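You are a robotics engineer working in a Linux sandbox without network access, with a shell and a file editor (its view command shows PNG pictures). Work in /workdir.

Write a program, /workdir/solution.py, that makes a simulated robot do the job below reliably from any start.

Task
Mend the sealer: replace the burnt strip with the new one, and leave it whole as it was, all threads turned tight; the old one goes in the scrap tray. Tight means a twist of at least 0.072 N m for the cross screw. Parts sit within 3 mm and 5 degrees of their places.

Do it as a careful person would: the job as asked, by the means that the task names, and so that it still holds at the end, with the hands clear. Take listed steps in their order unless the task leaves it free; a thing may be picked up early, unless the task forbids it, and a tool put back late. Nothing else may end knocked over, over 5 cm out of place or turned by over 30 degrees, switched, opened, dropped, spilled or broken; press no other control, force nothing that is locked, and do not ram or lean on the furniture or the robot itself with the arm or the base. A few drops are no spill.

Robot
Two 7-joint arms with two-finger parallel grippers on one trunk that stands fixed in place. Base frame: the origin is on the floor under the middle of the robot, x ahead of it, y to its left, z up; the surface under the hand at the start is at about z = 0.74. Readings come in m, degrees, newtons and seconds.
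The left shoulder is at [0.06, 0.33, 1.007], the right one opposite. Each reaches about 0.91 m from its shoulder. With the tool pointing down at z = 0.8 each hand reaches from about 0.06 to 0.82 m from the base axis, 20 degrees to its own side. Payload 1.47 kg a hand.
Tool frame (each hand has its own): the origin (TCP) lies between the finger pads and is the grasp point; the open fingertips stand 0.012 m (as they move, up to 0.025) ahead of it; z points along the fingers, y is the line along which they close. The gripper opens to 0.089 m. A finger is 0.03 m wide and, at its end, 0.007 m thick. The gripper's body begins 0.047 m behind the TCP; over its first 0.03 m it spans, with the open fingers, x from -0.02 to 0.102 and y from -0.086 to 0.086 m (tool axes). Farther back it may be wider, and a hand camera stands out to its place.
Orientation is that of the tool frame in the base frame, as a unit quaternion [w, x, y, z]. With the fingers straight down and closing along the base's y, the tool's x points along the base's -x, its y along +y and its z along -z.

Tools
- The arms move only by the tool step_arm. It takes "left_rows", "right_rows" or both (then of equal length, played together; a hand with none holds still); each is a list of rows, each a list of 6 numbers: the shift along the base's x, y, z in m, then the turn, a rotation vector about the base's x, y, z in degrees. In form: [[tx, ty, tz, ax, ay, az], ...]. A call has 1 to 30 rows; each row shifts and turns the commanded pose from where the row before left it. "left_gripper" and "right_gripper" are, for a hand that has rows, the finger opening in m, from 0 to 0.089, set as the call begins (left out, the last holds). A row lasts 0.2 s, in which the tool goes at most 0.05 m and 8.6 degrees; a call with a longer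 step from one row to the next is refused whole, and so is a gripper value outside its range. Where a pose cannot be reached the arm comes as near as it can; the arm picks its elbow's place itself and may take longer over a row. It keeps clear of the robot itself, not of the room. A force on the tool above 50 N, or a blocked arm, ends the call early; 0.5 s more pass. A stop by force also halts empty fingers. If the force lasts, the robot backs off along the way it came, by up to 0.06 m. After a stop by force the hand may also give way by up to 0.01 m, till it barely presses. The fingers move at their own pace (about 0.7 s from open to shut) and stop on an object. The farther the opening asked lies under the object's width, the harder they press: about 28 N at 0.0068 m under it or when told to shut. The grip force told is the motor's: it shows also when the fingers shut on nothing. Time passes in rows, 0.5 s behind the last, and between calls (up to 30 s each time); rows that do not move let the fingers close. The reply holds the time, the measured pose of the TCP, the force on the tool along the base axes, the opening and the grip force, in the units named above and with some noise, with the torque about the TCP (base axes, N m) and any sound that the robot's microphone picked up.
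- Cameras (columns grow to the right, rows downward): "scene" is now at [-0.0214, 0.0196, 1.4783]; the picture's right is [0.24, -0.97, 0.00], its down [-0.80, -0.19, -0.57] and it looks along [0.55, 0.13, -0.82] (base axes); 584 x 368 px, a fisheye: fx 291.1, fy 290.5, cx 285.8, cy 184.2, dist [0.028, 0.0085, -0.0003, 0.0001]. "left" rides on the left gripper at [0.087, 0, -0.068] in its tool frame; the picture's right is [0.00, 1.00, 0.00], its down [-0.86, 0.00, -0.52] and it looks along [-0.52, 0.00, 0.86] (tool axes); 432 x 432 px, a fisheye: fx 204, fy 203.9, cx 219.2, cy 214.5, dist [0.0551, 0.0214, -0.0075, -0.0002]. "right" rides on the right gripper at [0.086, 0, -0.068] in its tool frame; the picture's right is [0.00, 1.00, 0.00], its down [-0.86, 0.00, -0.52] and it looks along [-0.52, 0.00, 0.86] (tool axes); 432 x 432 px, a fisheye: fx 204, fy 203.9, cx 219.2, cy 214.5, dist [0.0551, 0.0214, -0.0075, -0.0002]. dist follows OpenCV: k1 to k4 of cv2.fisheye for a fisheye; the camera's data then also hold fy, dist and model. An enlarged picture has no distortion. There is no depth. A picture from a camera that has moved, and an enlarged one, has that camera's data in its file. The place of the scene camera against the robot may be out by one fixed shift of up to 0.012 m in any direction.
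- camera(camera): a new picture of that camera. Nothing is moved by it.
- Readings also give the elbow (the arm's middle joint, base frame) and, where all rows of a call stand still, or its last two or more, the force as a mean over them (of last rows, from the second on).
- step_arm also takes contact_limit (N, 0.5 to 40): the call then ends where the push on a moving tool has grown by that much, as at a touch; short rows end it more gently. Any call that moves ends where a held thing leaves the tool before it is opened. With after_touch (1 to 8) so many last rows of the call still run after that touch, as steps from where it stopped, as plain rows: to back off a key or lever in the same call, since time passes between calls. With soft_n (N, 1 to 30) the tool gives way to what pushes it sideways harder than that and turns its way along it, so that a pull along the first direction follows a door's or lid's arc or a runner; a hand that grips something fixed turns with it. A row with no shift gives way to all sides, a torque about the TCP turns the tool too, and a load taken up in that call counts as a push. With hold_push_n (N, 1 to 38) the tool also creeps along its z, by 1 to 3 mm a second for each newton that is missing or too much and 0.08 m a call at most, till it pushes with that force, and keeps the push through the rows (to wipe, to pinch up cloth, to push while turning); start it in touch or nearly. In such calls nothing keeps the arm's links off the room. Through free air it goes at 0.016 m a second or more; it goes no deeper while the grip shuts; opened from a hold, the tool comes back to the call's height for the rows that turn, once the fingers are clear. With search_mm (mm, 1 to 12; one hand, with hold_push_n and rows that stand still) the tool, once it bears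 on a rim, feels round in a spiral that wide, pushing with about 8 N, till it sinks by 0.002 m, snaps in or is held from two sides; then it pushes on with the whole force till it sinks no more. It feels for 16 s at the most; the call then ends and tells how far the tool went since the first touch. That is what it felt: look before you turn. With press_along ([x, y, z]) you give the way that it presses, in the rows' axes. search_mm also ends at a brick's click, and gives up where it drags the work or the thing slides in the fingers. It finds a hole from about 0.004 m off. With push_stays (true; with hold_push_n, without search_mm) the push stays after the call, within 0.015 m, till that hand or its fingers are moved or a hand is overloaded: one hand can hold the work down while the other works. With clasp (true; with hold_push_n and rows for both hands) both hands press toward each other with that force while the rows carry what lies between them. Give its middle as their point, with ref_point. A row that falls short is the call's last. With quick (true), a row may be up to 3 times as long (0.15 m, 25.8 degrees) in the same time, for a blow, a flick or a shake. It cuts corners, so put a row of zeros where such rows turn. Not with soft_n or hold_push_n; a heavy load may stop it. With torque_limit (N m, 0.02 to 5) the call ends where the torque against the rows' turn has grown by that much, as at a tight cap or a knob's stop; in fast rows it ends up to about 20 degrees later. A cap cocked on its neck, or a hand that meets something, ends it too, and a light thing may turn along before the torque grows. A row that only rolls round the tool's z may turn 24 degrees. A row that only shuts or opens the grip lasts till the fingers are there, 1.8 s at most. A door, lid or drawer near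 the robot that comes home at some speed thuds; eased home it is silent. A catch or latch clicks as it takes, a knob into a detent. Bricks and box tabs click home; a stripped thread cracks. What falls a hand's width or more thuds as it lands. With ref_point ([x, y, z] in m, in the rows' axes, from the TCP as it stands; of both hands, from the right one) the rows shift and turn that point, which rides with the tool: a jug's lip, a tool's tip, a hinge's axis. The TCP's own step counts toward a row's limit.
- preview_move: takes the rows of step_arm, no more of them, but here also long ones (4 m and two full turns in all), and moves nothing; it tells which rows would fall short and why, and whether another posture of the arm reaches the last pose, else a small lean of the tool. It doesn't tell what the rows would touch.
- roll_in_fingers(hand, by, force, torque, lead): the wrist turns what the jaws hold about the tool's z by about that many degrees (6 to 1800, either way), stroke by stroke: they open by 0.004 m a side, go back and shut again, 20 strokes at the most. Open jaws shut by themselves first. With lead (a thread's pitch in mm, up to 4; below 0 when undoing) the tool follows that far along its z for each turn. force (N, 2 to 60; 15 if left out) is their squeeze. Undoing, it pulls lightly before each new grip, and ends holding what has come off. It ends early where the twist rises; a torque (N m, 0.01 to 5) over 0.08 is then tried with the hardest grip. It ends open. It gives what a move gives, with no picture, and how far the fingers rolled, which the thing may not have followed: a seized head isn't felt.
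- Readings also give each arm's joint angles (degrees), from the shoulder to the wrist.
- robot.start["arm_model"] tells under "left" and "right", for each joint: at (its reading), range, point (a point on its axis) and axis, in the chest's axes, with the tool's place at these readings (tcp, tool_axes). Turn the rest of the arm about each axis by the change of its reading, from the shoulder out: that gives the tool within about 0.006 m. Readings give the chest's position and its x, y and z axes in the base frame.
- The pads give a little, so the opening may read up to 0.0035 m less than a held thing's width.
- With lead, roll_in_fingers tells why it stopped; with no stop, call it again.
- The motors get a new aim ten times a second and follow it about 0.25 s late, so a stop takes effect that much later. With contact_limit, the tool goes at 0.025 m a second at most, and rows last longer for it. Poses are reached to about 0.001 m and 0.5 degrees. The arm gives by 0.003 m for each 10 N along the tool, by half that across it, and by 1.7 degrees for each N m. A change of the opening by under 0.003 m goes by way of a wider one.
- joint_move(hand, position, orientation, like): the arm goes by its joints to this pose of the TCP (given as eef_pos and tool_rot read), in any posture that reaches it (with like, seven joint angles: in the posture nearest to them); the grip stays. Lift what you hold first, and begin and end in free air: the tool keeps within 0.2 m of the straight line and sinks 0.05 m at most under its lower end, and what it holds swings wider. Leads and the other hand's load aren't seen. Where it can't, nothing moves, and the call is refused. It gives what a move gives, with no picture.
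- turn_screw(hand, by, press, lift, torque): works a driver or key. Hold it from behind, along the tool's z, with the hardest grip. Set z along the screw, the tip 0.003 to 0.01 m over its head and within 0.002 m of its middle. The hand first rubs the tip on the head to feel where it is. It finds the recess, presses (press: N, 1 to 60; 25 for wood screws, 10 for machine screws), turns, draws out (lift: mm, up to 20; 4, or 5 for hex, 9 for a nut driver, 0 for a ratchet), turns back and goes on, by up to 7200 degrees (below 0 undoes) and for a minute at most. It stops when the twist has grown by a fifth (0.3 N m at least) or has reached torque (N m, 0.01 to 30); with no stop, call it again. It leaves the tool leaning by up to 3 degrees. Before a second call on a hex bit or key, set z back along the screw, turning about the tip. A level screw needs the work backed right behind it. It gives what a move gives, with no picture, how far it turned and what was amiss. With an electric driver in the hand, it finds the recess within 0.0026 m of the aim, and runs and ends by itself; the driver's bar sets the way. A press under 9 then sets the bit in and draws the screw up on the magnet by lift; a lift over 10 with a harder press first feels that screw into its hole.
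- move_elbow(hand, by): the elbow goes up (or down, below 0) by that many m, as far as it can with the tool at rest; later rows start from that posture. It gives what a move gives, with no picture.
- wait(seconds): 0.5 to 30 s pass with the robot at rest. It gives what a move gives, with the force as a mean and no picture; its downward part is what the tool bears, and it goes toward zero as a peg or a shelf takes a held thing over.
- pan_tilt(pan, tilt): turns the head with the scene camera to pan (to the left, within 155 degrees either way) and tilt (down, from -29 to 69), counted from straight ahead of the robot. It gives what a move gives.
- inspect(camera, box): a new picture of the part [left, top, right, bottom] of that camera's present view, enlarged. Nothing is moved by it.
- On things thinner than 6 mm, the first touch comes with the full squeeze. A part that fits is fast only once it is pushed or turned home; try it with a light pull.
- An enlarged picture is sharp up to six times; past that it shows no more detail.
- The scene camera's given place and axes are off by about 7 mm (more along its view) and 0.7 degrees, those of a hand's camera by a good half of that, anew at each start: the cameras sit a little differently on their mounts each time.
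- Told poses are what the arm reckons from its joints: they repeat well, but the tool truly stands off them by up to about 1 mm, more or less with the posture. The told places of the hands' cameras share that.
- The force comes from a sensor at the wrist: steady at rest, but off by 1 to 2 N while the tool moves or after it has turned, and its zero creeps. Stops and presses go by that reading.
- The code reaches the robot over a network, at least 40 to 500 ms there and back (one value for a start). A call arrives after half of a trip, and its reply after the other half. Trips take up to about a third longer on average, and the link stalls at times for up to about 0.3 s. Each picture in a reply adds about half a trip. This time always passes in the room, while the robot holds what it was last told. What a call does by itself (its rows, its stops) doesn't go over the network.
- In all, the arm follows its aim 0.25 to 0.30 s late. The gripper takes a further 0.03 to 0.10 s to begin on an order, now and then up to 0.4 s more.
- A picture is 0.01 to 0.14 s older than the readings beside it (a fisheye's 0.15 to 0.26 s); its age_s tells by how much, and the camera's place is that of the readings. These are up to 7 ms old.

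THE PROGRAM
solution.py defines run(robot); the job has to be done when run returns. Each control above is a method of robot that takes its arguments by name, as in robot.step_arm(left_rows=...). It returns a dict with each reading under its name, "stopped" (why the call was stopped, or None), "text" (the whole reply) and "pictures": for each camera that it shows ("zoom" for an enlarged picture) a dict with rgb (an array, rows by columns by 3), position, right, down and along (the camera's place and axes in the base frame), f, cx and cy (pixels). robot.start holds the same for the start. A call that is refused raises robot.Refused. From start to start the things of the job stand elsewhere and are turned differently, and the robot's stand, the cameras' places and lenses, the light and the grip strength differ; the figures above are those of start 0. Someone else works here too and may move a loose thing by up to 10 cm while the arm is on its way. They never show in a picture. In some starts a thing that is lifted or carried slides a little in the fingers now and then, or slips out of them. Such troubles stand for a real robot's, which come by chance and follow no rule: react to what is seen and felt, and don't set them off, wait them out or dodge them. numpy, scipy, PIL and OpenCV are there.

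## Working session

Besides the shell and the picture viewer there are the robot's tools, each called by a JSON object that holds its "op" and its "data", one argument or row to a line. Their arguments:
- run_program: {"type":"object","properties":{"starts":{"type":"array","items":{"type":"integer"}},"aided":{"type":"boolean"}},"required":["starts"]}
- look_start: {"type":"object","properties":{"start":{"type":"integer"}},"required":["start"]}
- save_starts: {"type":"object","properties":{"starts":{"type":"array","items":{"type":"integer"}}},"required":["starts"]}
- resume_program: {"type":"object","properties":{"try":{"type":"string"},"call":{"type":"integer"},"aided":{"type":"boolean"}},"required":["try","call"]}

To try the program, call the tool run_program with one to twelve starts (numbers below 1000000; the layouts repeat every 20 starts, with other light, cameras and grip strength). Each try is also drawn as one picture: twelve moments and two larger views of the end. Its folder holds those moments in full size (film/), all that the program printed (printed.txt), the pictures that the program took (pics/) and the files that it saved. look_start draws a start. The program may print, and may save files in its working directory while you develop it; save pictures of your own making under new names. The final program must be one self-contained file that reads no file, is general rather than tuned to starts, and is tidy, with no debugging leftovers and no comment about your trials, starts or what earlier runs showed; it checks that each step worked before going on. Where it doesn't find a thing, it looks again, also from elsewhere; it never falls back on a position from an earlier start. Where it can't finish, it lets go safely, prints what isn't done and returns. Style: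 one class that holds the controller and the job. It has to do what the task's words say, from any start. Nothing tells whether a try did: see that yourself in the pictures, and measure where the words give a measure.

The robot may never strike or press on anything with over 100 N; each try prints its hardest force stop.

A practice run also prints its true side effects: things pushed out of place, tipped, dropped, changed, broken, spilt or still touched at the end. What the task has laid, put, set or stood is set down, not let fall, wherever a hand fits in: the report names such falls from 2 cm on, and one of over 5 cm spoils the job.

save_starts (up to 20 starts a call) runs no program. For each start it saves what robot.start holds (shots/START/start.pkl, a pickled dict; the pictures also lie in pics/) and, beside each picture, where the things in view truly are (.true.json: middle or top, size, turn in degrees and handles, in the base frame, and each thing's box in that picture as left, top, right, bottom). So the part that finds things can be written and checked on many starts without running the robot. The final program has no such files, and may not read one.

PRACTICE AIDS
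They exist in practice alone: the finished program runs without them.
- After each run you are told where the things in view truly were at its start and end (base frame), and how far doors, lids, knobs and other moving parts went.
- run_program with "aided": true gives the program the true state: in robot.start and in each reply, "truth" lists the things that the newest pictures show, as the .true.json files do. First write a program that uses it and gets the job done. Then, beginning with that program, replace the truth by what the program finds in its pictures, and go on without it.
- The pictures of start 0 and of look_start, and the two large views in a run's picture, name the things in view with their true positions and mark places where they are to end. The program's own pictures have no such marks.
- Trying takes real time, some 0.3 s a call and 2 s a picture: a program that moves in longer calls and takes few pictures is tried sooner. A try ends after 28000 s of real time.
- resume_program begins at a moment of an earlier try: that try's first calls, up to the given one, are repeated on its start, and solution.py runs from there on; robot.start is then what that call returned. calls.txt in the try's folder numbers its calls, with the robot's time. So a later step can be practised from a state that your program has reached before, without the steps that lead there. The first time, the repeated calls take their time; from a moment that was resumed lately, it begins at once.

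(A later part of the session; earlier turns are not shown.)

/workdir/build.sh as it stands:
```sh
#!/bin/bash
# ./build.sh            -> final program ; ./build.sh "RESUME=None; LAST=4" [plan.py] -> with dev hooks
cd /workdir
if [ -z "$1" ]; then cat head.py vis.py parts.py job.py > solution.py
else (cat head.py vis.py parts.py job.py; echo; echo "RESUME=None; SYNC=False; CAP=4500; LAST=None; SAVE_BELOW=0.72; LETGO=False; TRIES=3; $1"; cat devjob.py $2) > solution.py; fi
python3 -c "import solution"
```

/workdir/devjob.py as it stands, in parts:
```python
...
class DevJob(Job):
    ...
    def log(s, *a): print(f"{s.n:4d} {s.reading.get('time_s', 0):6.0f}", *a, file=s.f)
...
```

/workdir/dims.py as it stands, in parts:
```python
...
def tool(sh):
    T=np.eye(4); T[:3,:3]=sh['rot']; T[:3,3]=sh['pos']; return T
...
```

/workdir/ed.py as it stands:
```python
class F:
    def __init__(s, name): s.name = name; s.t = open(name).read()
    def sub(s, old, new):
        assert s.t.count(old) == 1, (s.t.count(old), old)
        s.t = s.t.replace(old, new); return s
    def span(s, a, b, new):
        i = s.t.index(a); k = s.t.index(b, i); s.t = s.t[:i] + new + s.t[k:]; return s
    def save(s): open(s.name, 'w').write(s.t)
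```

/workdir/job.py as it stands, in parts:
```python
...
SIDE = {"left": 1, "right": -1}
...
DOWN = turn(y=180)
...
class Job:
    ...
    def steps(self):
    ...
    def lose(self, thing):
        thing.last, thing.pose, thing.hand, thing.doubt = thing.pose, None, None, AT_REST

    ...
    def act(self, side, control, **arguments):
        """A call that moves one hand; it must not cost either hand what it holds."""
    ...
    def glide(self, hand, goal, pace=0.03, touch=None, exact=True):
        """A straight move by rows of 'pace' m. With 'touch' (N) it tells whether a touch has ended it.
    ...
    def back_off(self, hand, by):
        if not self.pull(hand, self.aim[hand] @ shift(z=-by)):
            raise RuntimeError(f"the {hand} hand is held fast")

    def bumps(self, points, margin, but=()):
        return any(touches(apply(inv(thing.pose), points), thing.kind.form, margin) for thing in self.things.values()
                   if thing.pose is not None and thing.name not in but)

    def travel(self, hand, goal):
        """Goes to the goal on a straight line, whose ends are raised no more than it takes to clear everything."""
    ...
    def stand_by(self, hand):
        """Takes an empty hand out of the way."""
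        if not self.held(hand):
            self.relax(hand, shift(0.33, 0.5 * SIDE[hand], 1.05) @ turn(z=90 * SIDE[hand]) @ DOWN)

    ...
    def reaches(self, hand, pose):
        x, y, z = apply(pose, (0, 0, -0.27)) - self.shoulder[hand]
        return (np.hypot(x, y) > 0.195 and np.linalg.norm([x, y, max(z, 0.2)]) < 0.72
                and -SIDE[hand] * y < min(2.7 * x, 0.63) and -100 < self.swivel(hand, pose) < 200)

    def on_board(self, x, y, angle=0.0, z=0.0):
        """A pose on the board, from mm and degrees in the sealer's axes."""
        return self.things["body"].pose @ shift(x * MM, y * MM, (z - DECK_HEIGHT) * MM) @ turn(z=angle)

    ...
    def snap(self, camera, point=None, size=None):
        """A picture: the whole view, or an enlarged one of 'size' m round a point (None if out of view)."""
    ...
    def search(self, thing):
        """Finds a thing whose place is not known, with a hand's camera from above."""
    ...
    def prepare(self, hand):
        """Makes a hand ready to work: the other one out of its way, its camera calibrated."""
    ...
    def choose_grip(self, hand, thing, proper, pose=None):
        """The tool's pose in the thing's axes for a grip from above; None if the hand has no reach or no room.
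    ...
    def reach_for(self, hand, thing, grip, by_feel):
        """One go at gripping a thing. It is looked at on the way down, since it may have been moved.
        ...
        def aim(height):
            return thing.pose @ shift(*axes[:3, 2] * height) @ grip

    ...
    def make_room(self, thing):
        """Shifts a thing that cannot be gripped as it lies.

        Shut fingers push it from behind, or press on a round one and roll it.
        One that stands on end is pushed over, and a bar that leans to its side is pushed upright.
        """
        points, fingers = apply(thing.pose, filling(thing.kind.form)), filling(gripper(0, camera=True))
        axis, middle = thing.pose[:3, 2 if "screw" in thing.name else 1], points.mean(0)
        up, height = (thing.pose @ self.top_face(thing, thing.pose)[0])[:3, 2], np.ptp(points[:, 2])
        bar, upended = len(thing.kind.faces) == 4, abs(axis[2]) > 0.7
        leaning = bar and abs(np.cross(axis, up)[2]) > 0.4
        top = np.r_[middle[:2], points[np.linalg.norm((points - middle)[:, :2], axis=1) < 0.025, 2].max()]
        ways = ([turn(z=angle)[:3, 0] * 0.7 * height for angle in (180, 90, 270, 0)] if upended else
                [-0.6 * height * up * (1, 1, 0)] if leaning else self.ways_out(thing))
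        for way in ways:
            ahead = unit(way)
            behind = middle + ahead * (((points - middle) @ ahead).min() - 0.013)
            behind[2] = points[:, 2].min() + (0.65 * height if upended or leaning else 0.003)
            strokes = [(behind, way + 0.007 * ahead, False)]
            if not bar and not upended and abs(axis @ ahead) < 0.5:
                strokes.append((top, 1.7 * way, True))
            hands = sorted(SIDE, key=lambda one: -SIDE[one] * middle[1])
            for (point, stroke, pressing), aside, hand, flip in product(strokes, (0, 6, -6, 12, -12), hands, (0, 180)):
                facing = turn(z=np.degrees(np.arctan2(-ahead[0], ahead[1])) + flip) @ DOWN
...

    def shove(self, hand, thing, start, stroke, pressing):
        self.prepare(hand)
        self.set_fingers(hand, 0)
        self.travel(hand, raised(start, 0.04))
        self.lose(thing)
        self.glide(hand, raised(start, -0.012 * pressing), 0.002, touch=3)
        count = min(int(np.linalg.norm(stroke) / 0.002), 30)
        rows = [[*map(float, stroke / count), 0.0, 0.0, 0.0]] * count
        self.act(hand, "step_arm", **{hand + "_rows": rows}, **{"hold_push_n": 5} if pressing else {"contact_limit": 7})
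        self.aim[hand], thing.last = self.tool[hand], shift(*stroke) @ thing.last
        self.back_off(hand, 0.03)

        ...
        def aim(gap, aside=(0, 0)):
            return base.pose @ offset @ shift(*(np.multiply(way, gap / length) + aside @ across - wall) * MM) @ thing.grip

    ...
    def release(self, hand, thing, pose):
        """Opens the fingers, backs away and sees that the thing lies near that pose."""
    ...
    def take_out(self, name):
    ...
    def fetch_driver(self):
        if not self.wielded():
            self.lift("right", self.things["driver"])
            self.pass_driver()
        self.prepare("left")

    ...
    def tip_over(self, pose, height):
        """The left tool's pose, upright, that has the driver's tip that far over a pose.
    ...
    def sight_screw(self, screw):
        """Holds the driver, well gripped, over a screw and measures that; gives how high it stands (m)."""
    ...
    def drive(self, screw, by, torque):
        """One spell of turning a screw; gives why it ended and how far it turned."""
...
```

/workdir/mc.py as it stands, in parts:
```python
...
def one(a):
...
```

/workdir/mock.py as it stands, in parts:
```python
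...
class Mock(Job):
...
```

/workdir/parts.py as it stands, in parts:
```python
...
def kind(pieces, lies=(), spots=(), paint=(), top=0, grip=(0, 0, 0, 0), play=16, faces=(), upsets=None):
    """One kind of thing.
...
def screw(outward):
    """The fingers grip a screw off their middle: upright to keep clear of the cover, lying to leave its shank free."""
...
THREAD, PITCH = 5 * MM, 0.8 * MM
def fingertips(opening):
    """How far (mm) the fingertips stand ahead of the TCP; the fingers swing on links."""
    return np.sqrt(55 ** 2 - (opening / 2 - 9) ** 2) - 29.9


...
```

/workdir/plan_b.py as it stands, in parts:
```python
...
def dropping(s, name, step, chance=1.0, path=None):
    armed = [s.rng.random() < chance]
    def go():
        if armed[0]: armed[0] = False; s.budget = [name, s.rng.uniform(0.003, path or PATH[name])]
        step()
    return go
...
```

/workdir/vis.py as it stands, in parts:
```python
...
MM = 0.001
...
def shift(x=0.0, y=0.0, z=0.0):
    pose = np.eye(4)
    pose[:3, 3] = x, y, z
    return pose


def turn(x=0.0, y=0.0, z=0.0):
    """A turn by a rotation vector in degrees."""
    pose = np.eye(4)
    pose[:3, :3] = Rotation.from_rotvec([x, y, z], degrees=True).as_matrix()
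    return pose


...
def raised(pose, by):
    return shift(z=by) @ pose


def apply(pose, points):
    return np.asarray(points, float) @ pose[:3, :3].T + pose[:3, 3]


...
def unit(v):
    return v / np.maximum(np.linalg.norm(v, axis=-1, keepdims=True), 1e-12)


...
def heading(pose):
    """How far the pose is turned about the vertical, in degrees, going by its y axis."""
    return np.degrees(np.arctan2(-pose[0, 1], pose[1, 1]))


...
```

View /tmp/o.png

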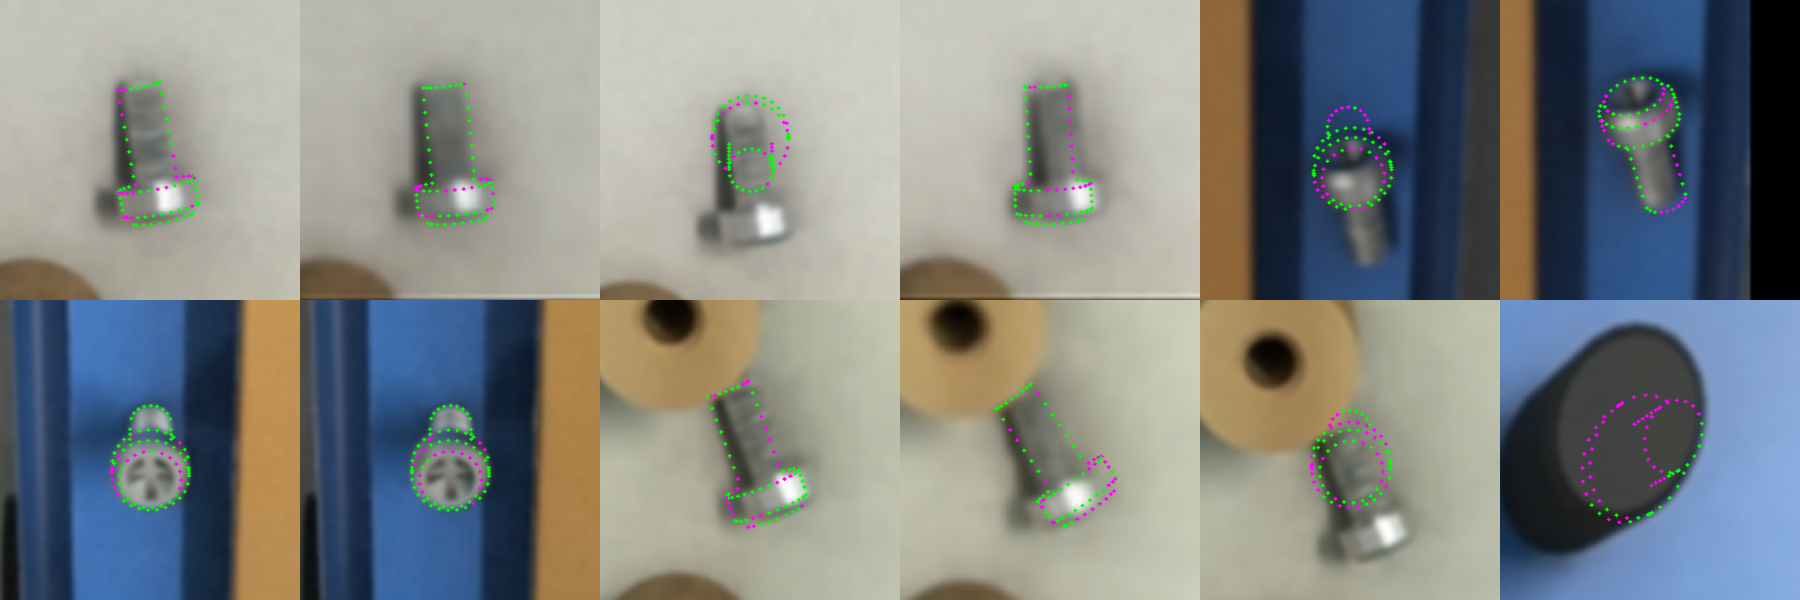

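```bash
cd /workdir && python3 - <<'EOF'
from ed import F
F('job.py').span('''        for way in ways:
            ahead = unit(way)''','''    def shove(''','''        for whole, way in product((True, False), ways):
            ahead = unit(way)
            behind = middle + ahead * (((points - middle) @ ahead).min() - 0.013)
            behind[2] = points[:, 2].min() + (0.65 * height if upended or leaning else 0.003)
            strokes = [(behind, way + 0.007 * ahead if whole else 0.025 * ahead, False)]
            if not bar and not upended and abs(axis @ ahead) < 0.5:
                strokes.append((top, 1.7 * way if whole else 0.04 * ahead, True))
            hands = sorted(SIDE, key=lambda one: -SIDE[one] * middle[1])
            for (point, stroke, pressing), aside, hand, flip in product(strokes, (0, 6, -6, 12, -12), hands, (0, 180)):
                facing = turn(z=np.degrees(np.arctan2(-ahead[0], ahead[1])) + flip) @ DOWN
                start = shift(*point) @ facing @ shift(aside * MM, 0, -fingertips(0) * MM)
                if all(self.reaches(hand, pose) and not self.bumps(apply(pose, fingers), 0, [thing.name])
                       for pose in (shift(*stroke * share) @ start for share in np.linspace(0, 1, 7))):
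                    return self.shove(hand, thing, start, stroke, pressing)
        self.lose(thing)
        raise RuntimeError(f"the {thing.name} lies out of reach")

''').sub('''        Shut fingers push it from behind, or press on a round one and roll it.
''','''        Shut fingers push it from behind, or press on a round one and roll it, if need be only a part of the way.
''').save()
EOF
cat >> plan_b.py <<'EOF'
_PLAN = PLAN
def PLAN(s, L):
    if MODE != 'J': return _PLAN(s, L)
    T = s.things; screw = T['right screw']; now = lambda: s.reading['time_s']
    def ft(h): return np.round(s.reading[h + '_ft_force'], 1), round(s.reading[h + '_torque'][2], 3)
    def yaw():
        s.snap('left')
        t = s.reading.get('truth') or []; t = t.get('things', []) if isinstance(t, dict) else t
        return [(x['yaw'], x['tilt']) for x in t if x['name'] == 'cross screw' and x['centre'][1] < T['body'].pose[1, 3]]
    def twist(h, deg, step=3., limit=0.08):
        before = heading(s.tool[h]); ref = screw.pose[:3, 3] - s.tool[h][:3, 3]; n = int(round(abs(deg) / step))
        r = s.act(h, 'step_arm', **{h + '_rows': [[0., 0., 0., 0., 0., float(np.sign(deg) * step)]] * n}, torque_limit=limit, ref_point=[float(v) for v in ref])
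        s.aim[h] = s.tool[h]; went = (heading(s.tool[h]) - before + 180) % 360 - 180
        s.log('JAM   twist', h, deg, 'went', round(went, 1), 'STOP' if r['stopped'] else 'free', *ft(h), yaw() if h == 'left' else '')
        return not r['stopped']
    def rise(h, mm):
        s.act(h, 'step_arm', **{h + '_rows': [[0., 0., mm * MM / 2, 0., 0., 0.]] * 2 + [[0.] * 6] * 3}); s.aim[h] = s.tool[h]
        s.log('JAM   rise', h, mm, 'z', round(s.tool[h][2, 3] * 1000, 1), *ft(h))
    def spell(by, press, lift, torque):
        goal = s.tip_over(screw.pose, 0.0095); s.glide("left", raised(goal, 0.0145), 0.004)
        if s.glide("left", goal, 0.002, touch=4): s.back_off("left", 0.005)
        r = s.act("left", "turn_screw", hand="left", by=by, press=press, lift=lift, torque=torque); why = r['stopped'] or ''
        s.log('JAM spell', by, 'press', press, 'lift', lift, '->', r.get('turned'), why[:30], *ft('left'), yaw()); s.misses = 0 if abs(r.get('turned') or 0) > 150 or 'grown' in why else s.misses + 1
        return why
    def by_driver(k):
        if k % 2:
            if twist('left', 30): return
            rise('left', 1.2)
            if twist('left', 30): return
            rise('left', -1.2)
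        if twist('left', -15) and twist('left', 45): return
        if twist('left', -45) and twist('left', 75): return
        if twist('left', -120, 4.) and twist('left', 150, 5.): return
    def by_fingers():
        s.travel('left', shift(0.33, 0.42, 1.08) @ turn(z=90) @ DOWN); s.prepare('right')
        for _ in range(3):
            s.search(screw); s.reach_for('right', screw, s.choose_grip('right', screw, True), False)
            if screw.hand: break
        s.act('right', 'wait', seconds=0.6); f0 = s.reading['right_ft_force'][2]; s.log('JAM  gripped', *ft('right')); z = s.tool['right'][2, 3]
        free = lambda: s.reading['right_ft_force'][2] - f0 > -1.5
        rise('right', 1.8)
        for deg in (7, -14, 14):
            if free(): break
            twist('right', deg, 1., 0.1); s.act('right', 'wait', seconds=0.6); s.log('JAM   then', *ft('right'))
        if not free(): rise('right', 1.5)
        s.log('JAM  FINGERS', 'free' if free() else 'stuck'); rise('right', (z - s.tool['right'][2, 3]) * 1000)
        s.release('right', screw, screw.rested); s.stand_by('right')
    state = dict(until=None, k=s.rng.randrange(12))
    def jam():
        while state['until'] is None or now() < state['until']:
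            s.search(screw); h = s.sight_screw(screw); k = state['k']
            if h < 0.6 * THREAD and not state['until']: s.drive(screw, -float(360 * (0.85 * THREAD - h) / PITCH), 0.4); continue
            press, lift = s.rng.choice(((10, 4), (10, 4), (3, 4), (10, 9)))
            why = spell(-float(360 * max(THREAD - h, 0) / PITCH + 400), press, lift, 0.16)
            if why and not state['until']: state['until'] = now() + 520
            if 'grown' in why:
                state['k'] += 1
                if k % 3: by_driver(k // 3 + k % 3)
            s.back_off('left', 0.03)
            if 'grown' in why and k % 3 == 0: by_fingers()
    def drop():
        if 'right screw' in s.threaded: s.threaded['right screw'] = True
        s.take_out('right screw')
    return L[:4] + [('T jam', jam), ('T drop', dropping(s, 'right screw', drop, 1.0)), L[-1]]
EOF
./build.sh "MODE='J'; CAP=3500; TRIES=3; SAVE_BELOW=0.72" plan_b.py && cat > /tmp/m.py <<'EOF'
import sys; sys.path.insert(0,'/workdir')
import mc
for k in range(4): print(mc.one(('left screw',k)))
from mock import *
m=Mock(0,(452,30))
for title,step in m.steps()[:2]: step()
t=m.things['driver']; t.rested=t.pose; t.pose=m.on_board(61.9,109.5,174.6)@t.kind.lies[0]; m.verbose=True; m.fetch_driver()
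EOF
python3 /tmp/m.py; grep -n "lies\[0\]\|model.length\|kind.length" job.py
```

```text
((502, -20), (-59, -72, 93), None, 0, 2, 0)
((402, 30), (-50, -227, -88), None, 0, 2, 0)
((502, -20), (-69, -139, -89), None, 1, 2, 1)
((402, 30), (-43, -202, -47), None, 1, 3, 1)
   shove left driver [39.8 -3.8  0. ] [ 60.9  99.4  -5.5  -0.   -0.  -95.4] True
   shove left driver [27.1 -2.6  0. ] [ 84.4  97.2  -5.5  -0.   -0.  -95.4] True
   reach right driver [101.3 105.8 -46.8  -0.3  -5.8 174.5] 27
   over driver left [0. 1. 0.] [-0.  -3.5  0. ] 27
427:                 ] if model.length < 30 else [self.snap(hand)]
444:                view, fits = self.snap(hand, poses[0][:3, 3], (1.3 * thing.kind.length + 50) * MM), []
507:        body.pose = shift(*pose[:2, 3], BOARD_TOP) @ turn(z=heading(pose)) @ body.kind.lies[0]
680:        for angle in heading(thing.pose) + np.arange(0, 360, 90) if thing.kind.length > 70 else range(0, 360, 45):
865:        self.set_down(thing.hand, thing, self.on_board(*PARKING[name]) @ thing.kind.lies[0], taker)
```

```bash
cd /workdir && ls && tail -5 solution.py && grep -n "MODE" solution.py | head -20 && cat devjob.py && cat plan_b.py
```

```text
audit.py
build.sh
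caltest.py
cp.py
devjob.py
devlib.py
dims.py
dv.py
ed.py
fit1.pkl
fit1.py
fit2.pkl
fit2.py
fit3.py
fit4.py
fm.py
head.py
hs.py
ins.py
job.py
job_v1.py
job_v2.py
job_v3.py
job_v4.py
job_v5.py
job_v6.py
js.py
kin.py
lg.py
mc.py
mock.py
mont.py
parts.py
parts_v1.py
parts_v4.py
parts_v5.py
parts_v6.py
pics
plan_a.py
plan_b.py
run.sh
runs
sh.py
shots
sim_arm.py
solution.py
sp.py
spells.py
sq.py
start0
t0.py
t_cal.py
t_search.py
tipres.py
v
vis.py
vis_v1.py
vis_v4.py
vis_v6.py
            if 'grown' in why and k % 3 == 0: by_fingers()
    def drop():
        if 'right screw' in s.threaded: s.threaded['right screw'] = True
        s.take_out('right screw')
    return L[:4] + [('T jam', jam), ('T drop', dropping(s, 'right screw', drop, 1.0)), L[-1]]
1706:RESUME=None; SYNC=False; CAP=4500; LAST=None; SAVE_BELOW=0.72; LETGO=False; TRIES=3; MODE='J'; CAP=3500; TRIES=3; SAVE_BELOW=0.72
1882:    if MODE == 'smoke':
1893:    if MODE == 'B':
1905:    if MODE != 'J': return _PLAN(s, L)


# ================================================================ DEV HOOKS
import pickle, time, os, traceback
np.set_printoptions(precision=2, suppress=True, linewidth=200)
def overlay(view, form, seen, covers):
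    im = np.ascontiguousarray(view['image'][:, :, ::-1]).astype(np.uint8)
    pts, px, n, sc, sl = expected_edges(view, form, seen, covers)
    if len(pts):
        off, cl = find_edges(view, px, n, np.maximum(np.maximum(0.4, 3 * sl) * sc, 1.9))
        for u, o, c, s in zip(px, off, cl, sc * sl):
            cv2.circle(im, tuple(int(round(v * 4)) for v in u), 4, (0, 255, 0) if c > .3 and abs(o) < 2 * np.hypot(.4, s) else (255, 0, 255), -1, cv2.LINE_AA, 2)
    return cv2.resize(im, (400, 400)), len(pts)
LASTMARK = [0]; _adjust = adjust
def adjust(*a, **k):
    r = _adjust(*a, **k); LASTMARK[0] = r[1]; return r
class DevJob(Job):
    def __init__(s, robot):
        s.f = open('log.txt', 'w', buffering=1); print(os.getcwd(), file=s.f); s.n = 0; s.t0 = time.time(); s.first = 0; s.nfit = 0
        os.makedirs('fits', exist_ok=True)
        if RESUME:
            s.robot = robot; d = pickle.load(open(RESUME, 'rb')); s.__dict__.update(d); s.pans = cycle((0, 14, -14))
            for t in s.things.values(): t.kind = KINDS[t.name]
            for t in s.things.values(): t.doubt = STEADY if t.name == 'body' else AT_REST
            s.note(robot.start)
            if SYNC: s.call('wait', seconds=0.5); s.aim = dict(s.tool)
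        else: super().__init__(robot)
    def log(s, *a): print(f"{s.n:4d} {s.reading.get('time_s', 0):6.0f}", *a, file=s.f)
    def call(s, control, **k):
        s.n += 1
        if time.time() - s.t0 > CAP: raise TimeoutError
        r = super().call(control, **k)
        if control not in ('camera', 'inspect') and (control != 'wait' or r.get('sound')):
            h = s.lasthand = k.get('hand') or ('left' if 'left_rows' in k else 'right' if 'right_rows' in k else getattr(s, 'lasthand', 'left')); T = s.tool[h]
            extra = ' | '.join(l for l in r['text'].split('\n') if l and not l.startswith(('time_s', 'left_', 'right_', 'left joints', 'right joints', 'chest', 'head pan')))
            extra = extra.replace("the commanded pose now lies on the row's line, as far along as the tool got", '').replace('the force on the tool changed by as much as was asked', 'TOUCH')
            s.log('  ', control[:5], h[0], len(k.get(h + '_rows', ())), np.round(T[:3, 3] * 1000, 1), np.round(rotvec(T @ DOWN), 1), 'F', r[h + '_ft_force'], 'w', round(s.opening(h), 1), [round(q) for q in r[h + '_joint angles']] if control != 'step_arm' or len(k[h + '_rows']) > 14 else '', extra[:400])
            if control == 'turn_screw': s.log('  turn', {a: b for a, b in r.items() if not a.startswith(('left', 'right', 'chest', 'head', 'text', 'pictures', 'truth'))})
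        return r
    def match(s, thing, views, doubt, span):
        pose, mark = super().match(thing, views, doubt, span); s.nfit += 1
        b = s.things['body'].pose
        s.log(f'fit{s.nfit}', thing.name, 'H' if thing.hand else '', f'{mark:.2f}', 'moved', apart(thing.pose, pose), 'at', apart(b, pose) if b is not None and thing.name != 'body' else apart(np.eye(4), pose))
        if (mark < SAVE_BELOW) and views:
            ims = [overlay(v, thing.kind.form, inv(v['pose']) @ pose, s.covers(v, thing)) for v in views]
            ims = [i for i, n in ims if n > 2][-5:] or [ims[0][0]]
            cv2.imwrite(f'fits/{s.nfit}.jpg', np.hstack(ims))
        pickle.dump(dict(name=thing.name, pose=thing.pose, result=pose, mark=mark, doubt=doubt, span=span, hand=thing.hand, tool=dict(s.tool), views=[{k: x for k, x in v.items() if k != 'image'} for v in views], things={n: t.pose for n, t in s.things.items() if t.pose is not None and t is not thing}), open(f'fits/{s.nfit}.pkl', 'wb'))
        return pose, mark
    def truth(s, name):
        t = s.reading.get('truth') or []
        t = t.get('things', []) if isinstance(t, dict) else t
        key = {'cover': 'strip cover', 'arm': 'sealer arm', 'driver': 'screwdriver', 'body': 'sealer body', 'tray': 'scrap tray'}.get(name, name.split()[-1] if 'screw' in name else name)
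        b = s.things['body'].pose
        for x in t:
            if key in x['name'] and (key != 'screw' or 'driver' not in x['name']) and 'centre' in x:
                s.log('  truth', x['name'], np.round((np.array(x['centre']) - b[:3, 3]) * 1000), 'yaw', x.get('yaw'), 'tilt', x.get('tilt'), 'z', np.round((np.array(x.get('foot_top_z', [0, 0])) - b[2, 3]) * 1000))
    def spot(s, thing, hand, point):
        r = super().spot(thing, hand, point)
        s.log('SPOT', thing.name, hand, r and apart(s.things['body'].pose, thing.pose), 'askew' * (thing.doubt is ASKEW)); s.truth(thing.name)
        return r
    def release(s, hand, thing, pose):
        try: super().release(hand, thing, pose)
        finally: s.log('RELEASED', thing.name, None if thing.pose is None else apart(pose, thing.pose)); s.truth(thing.name)
    def calibrate(s, hand):
        try: super().calibrate(hand)
        finally: s.log('CAL', hand, f'{LASTMARK[0]:.2f}', s.correction.get(hand), apart(np.eye(4), s.things['body'].pose))
    def steps(s):
        L = PLAN(s, super().steps()); s.titles = [t for t, _ in L]
        return L[s.first:LAST]
    def attempt(s, title, step):
        if title in getattr(s, 'titles', ()):
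            k = s.titles.index(title); s.log('STEP', k, title, f'real {time.time() - s.t0:.0f}')
            d = {a: b for a, b in s.__dict__.items() if a not in ('robot', 'f', 't0', 'pans')}; d['first'] = k
            d['things'] = {n: SimpleNamespace(**{**t.__dict__, 'kind': None}) for n, t in s.things.items()}
            if not os.path.exists(f'state{k}.pkl'): pickle.dump(d, open(f'state{k}.pkl', 'wb'))
        def logged():
            try: step()
            except (RuntimeError, s.robot.Refused) as e: s.log('TROUBLE', e); raise
        return super().attempt(title, logged)
    def sight_driver(s):
        ok = super().sight_driver(); g = inv(s.things['driver'].grip)
        s.log('DRIVER', ok, 'tip', np.round((g @ BIT)[:3, 3] * 1000, 1), 'lean', np.round(np.degrees(g[:2, 1]), 1), 'w', round(s.opening('left'), 1)); s.truth('driver')
        return ok
    def sight_screw(s, screw):
        h = super().sight_screw(screw); s.log('HEIGHT', screw.name, round(h * 1000, 1), 'threaded', s.threaded.get(screw.name)); s.truth(screw.name)
        return h
    def shove(s, hand, thing, start, way, pressing):
        s.log('DRAG', thing.name, hand, np.round(way * 1000), 'from', apart(s.things['body'].pose, thing.pose), 'pressing' * pressing)
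        super().shove(hand, thing, start, way, pressing)
    def roll_over(s, thing):
        s.log('ROLL', thing.name, thing.hand, np.round(thing.grip[:3, 2], 1)); super().roll_over(thing)
    def note(s, reply):
        held = [t for t in s.things.values() if t.hand]; super().note(reply)
        for t in held:
            if not t.hand: s.log('SLIP', t.name, 'induced' if getattr(s, 'inducing', 0) else 'real', apart(s.things['body'].pose, t.last))
    def let_go(s):
        if LETGO: super().let_go()
def run(robot):
    j = DevJob(robot); SETUP(j)
    try: j.run()
    except TimeoutError: j.log('CAPPED'); return
    except Exception: j.log(traceback.format_exc()); raise
    if LAST and LAST < len(j.titles): j.attempt(j.titles[LAST], lambda: None)
    j.log('END', f'real {time.time() - j.t0:.0f}')
def PLAN(s, L): return L
def SETUP(j): pass

import random, zlib
PATH = {'pin': .16, 'arm': .12, 'driver': .45, 'new strip': .33, 'burnt strip': .36, 'cover': .25, 'left screw': .36, 'right screw': .2}
def SETUP(j):
    j.rng = random.Random(zlib.crc32(np.asarray(j.robot.start['pictures']['scene']['rgb']).tobytes())); j.budget = None; j.inducing = 0
_act, _attempt = DevJob.act, DevJob.attempt
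def act(s, side, control, **k):
    t, rows = s.held(side) if side in SIDE else None, k.get(side + '_rows')
    if s.budget and t and t.name == s.budget[0] and control == 'step_arm' and side + '_gripper' not in k and rows:
        step = np.hypot(*rows[0][:2]) + 0.1 * abs(rows[0][2])
        if step * len(rows) > s.budget[1]:
            n = int(s.budget[1] / step); rest = (s.budget[1] / step - n); s.budget = None
            s.call(control, **{**k, side + '_rows': rows[:n] + [[v * rest for v in rows[0]]]})
            w = s.opening(side); s.inducing = 1
            s.robot.step_arm(**{side + '_rows': [rows[0]], side + '_gripper': (w + 14) * MM}); s.robot.wait(seconds=0.5)
            s.robot.step_arm(**{side + '_rows': [[0, 0, 0.004, 0, 0, 0]]}); s.robot.step_arm(**{side + '_rows': [[0, 0, -0.004, 0, 0, 0]]})
            try: _act(s, side, 'step_arm', **{side + '_rows': [[0.] * 6], side + '_gripper': 0.})
            finally: s.inducing = 0
            s.log('REGRIPPED'); s.aim[side] = s.tool[side]; raise RuntimeError('hook regripped')
        s.budget[1] -= step * len(rows)
    return _act(s, side, control, **k)
DevJob.act = act
def attempt(s, title, step):
    r = _attempt(s, title, step); s.budget = None
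    if r and title.startswith('T '):
        s.log('FAILED', title, r)
        for n in KINDS:
            if n in PATH and 'screw' not in n: s.truth(n)
        _attempt(s, 'free', lambda: (s.recover(), s.free_hands())); return None
    return r
DevJob.attempt = attempt
def dropping(s, name, step, chance=1.0, path=None):
    armed = [s.rng.random() < chance]
    def go():
        if armed[0]: armed[0] = False; s.budget = [name, s.rng.uniform(0.003, path or PATH[name])]
        step()
    return go
def once(first, then):
    todo = [first]
    def go():
        if todo: todo.pop()()
        then()
    return go
def PLAN(s, L):
    S = dict(L); T = s.things
    def drag_test(name):
        t = T[name]; s.search(t); s.free_hands(); before = t.pose
        ways = s.ways_out; s.ways_out = lambda thing: [np.array([-0.03 if name == 'arm' else 0.03, 0, 0])]
        try: s.make_room(t)
        finally: del s.ways_out
        s.search(t); s.log('DRAGGED', name, np.round((t.pose - before)[:3, 3] * 1000), round(heading(t.pose) - heading(before)))
    def upset(name, passes):
        t = T[name]; s.lift('left', t, False)
        s.roll_over(t)
        if passes == 2:
            real = Job.top_face
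            def bottom(thing, pose):
                a, w = real(thing, pose); return a, w
            faces = t.kind.faces; giver = t.hand
            import builtins; g = globals(); g['max'] = lambda *a, **k: builtins.min(*a, **k) if len(a) == 1 and isinstance(a[0], list) and len(a[0]) == 2 and isinstance(a[0][0], tuple) and len(a[0][0]) == 3 else builtins.max(*a, **k)
            try: s.roll_over(t)
            finally: del g['max']
        k = int(np.argmax([-(inv(a) @ t.grip)[2, 2] for a, _ in t.kind.faces])); s.log('UPSET', name, k)
        s.set_down(t.hand, t, s.on_board(*PARKING[name]) @ t.kind.upsets[k - 1]); s.lose(t); t.rested = shift(z=1)
    def strip_trip():
        t = T['new strip']; s.lift('left', t); s.travel('left', raised(T['body'].pose, 0.057) @ t.grip); s.park('left', 'new strip', 'left')
    def driver_trip():
        s.fetch_driver(); s.sight_screw(T['right screw']); s.put_driver_back()
    if MODE == 'smoke':
        a, b = s.rng.choice(['arm', 'new strip']), s.rng.choice(['arm', 'pin', 'driver']); n = s.rng.choice((1, 2))
        return [L[0], ('T pin', dropping(s, 'pin', L[1][1], 0.7)), L[2], L[3],
                ('T drag', lambda: drag_test(b)),
                ('T upset', once(lambda: upset(a, n), lambda: s.park('left', a, 'left'))),
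                ('T strip', dropping(s, 'new strip', strip_trip, 1.0 * (a == 'arm'))),
                ('T driver', dropping(s, 'driver', driver_trip, 1.0, 1.3)),
                ('T arm', dropping(s, 'arm', S['set the arm in its fork'], 1.0, 0.13)), ('T pin in', S['push the hinge pin in']), L[-1]]
    def twist_test():
        t = T[s.rng.choice(['left screw', 'right screw'])]; s.sight_screw(t)
        s.log('TWIST', t.name, s.drive(t, -90, 0.08)); s.tighten(t.name)
    if MODE == 'B':
        out = []
        for title, step in L:
            for key, name, chance in (('take out the right', 'right screw', .12), ('lift off the cover', 'cover', .15), ('burnt strip in', 'burnt strip', .15),
                                      ('set the cover', 'cover', .12), ('left screw in', 'left screw', .15), ('right screw in', 'right screw', .12)):
                if key in title: step = dropping(s, name, step, chance)
            out.append((title, step))
            if title == 'tighten the right screw' and s.rng.random() < 0.4: out.append(('T twist', twist_test))
        return out
    return L
_PLAN = PLAN
def PLAN(s, L):
    if MODE != 'J': return _PLAN(s, L)
    T = s.things; screw = T['right screw']; now = lambda: s.reading['time_s']
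    def ft(h): return np.round(s.reading[h + '_ft_force'], 1), round(s.reading[h + '_torque'][2], 3)
    def yaw():
        s.snap('left')
        t = s.reading.get('truth') or []; t = t.get('things', []) if isinstance(t, dict) else t
        return [(x['yaw'], x['tilt']) for x in t if x['name'] == 'cross screw' and x['centre'][1] < T['body'].pose[1, 3]]
    def twist(h, deg, step=3., limit=0.08):
        before = heading(s.tool[h]); ref = screw.pose[:3, 3] - s.tool[h][:3, 3]; n = int(round(abs(deg) / step))
        r = s.act(h, 'step_arm', **{h + '_rows': [[0., 0., 0., 0., 0., float(np.sign(deg) * step)]] * n}, torque_limit=limit, ref_point=[float(v) for v in ref])
        s.aim[h] = s.tool[h]; went = (heading(s.tool[h]) - before + 180) % 360 - 180
        s.log('JAM   twist', h, deg, 'went', round(went, 1), 'STOP' if r['stopped'] else 'free', *ft(h), yaw() if h == 'left' else '')
        return not r['stopped']
    def rise(h, mm):
        s.act(h, 'step_arm', **{h + '_rows': [[0., 0., mm * MM / 2, 0., 0., 0.]] * 2 + [[0.] * 6] * 3}); s.aim[h] = s.tool[h]
        s.log('JAM   rise', h, mm, 'z', round(s.tool[h][2, 3] * 1000, 1), *ft(h))
    def spell(by, press, lift, torque):
        goal = s.tip_over(screw.pose, 0.0095); s.glide("left", raised(goal, 0.0145), 0.004)
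        if s.glide("left", goal, 0.002, touch=4): s.back_off("left", 0.005)
        r = s.act("left", "turn_screw", hand="left", by=by, press=press, lift=lift, torque=torque); why = r['stopped'] or ''
        s.log('JAM spell', by, 'press', press, 'lift', lift, '->', r.get('turned'), why[:30], *ft('left'), yaw()); s.misses = 0 if abs(r.get('turned') or 0) > 150 or 'grown' in why else s.misses + 1
        return why
    def by_driver(k):
        if k % 2:
            if twist('left', 30): return
            rise('left', 1.2)
            if twist('left', 30): return
            rise('left', -1.2)
        if twist('left', -15) and twist('left', 45): return
        if twist('left', -45) and twist('left', 75): return
        if twist('left', -120, 4.) and twist('left', 150, 5.): return
    def by_fingers():
        s.travel('left', shift(0.33, 0.42, 1.08) @ turn(z=90) @ DOWN); s.prepare('right')
        for _ in range(3):
            s.search(screw); s.reach_for('right', screw, s.choose_grip('right', screw, True), False)
            if screw.hand: break
        s.act('right', 'wait', seconds=0.6); f0 = s.reading['right_ft_force'][2]; s.log('JAM  gripped', *ft('right')); z = s.tool['right'][2, 3]
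        free = lambda: s.reading['right_ft_force'][2] - f0 > -1.5
        rise('right', 1.8)
        for deg in (7, -14, 14):
            if free(): break
            twist('right', deg, 1., 0.1); s.act('right', 'wait', seconds=0.6); s.log('JAM   then', *ft('right'))
        if not free(): rise('right', 1.5)
        s.log('JAM  FINGERS', 'free' if free() else 'stuck'); rise('right', (z - s.tool['right'][2, 3]) * 1000)
        s.release('right', screw, screw.rested); s.stand_by('right')
    state = dict(until=None, k=s.rng.randrange(12))
    def jam():
        while state['until'] is None or now() < state['until']:
            s.search(screw); h = s.sight_screw(screw); k = state['k']
            if h < 0.6 * THREAD and not state['until']: s.drive(screw, -float(360 * (0.85 * THREAD - h) / PITCH), 0.4); continue
            press, lift = s.rng.choice(((10, 4), (10, 4), (3, 4), (10, 9)))
            why = spell(-float(360 * max(THREAD - h, 0) / PITCH + 400), press, lift, 0.16)
            if why and not state['until']: state['until'] = now() + 520
            if 'grown' in why:
                state['k'] += 1
                if k % 3: by_driver(k // 3 + k % 3)
            s.back_off('left', 0.03)
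            if 'grown' in why and k % 3 == 0: by_fingers()
    def drop():
        if 'right screw' in s.threaded: s.threaded['right screw'] = True
        s.take_out('right screw')
    return L[:4] + [('T jam', jam), ('T drop', dropping(s, 'right screw', drop, 1.0)), L[-1]]
```

```bash
cd /workdir; grep TWIST runs/036*/log.txt | head -30
```

```text
runs/036_start167/log.txt:1092   2423 TWIST right screw ('the twist has grown', 0)
runs/036_start170/log.txt:1539   3251 TWIST right screw ('the twist has grown', 4.0)
```

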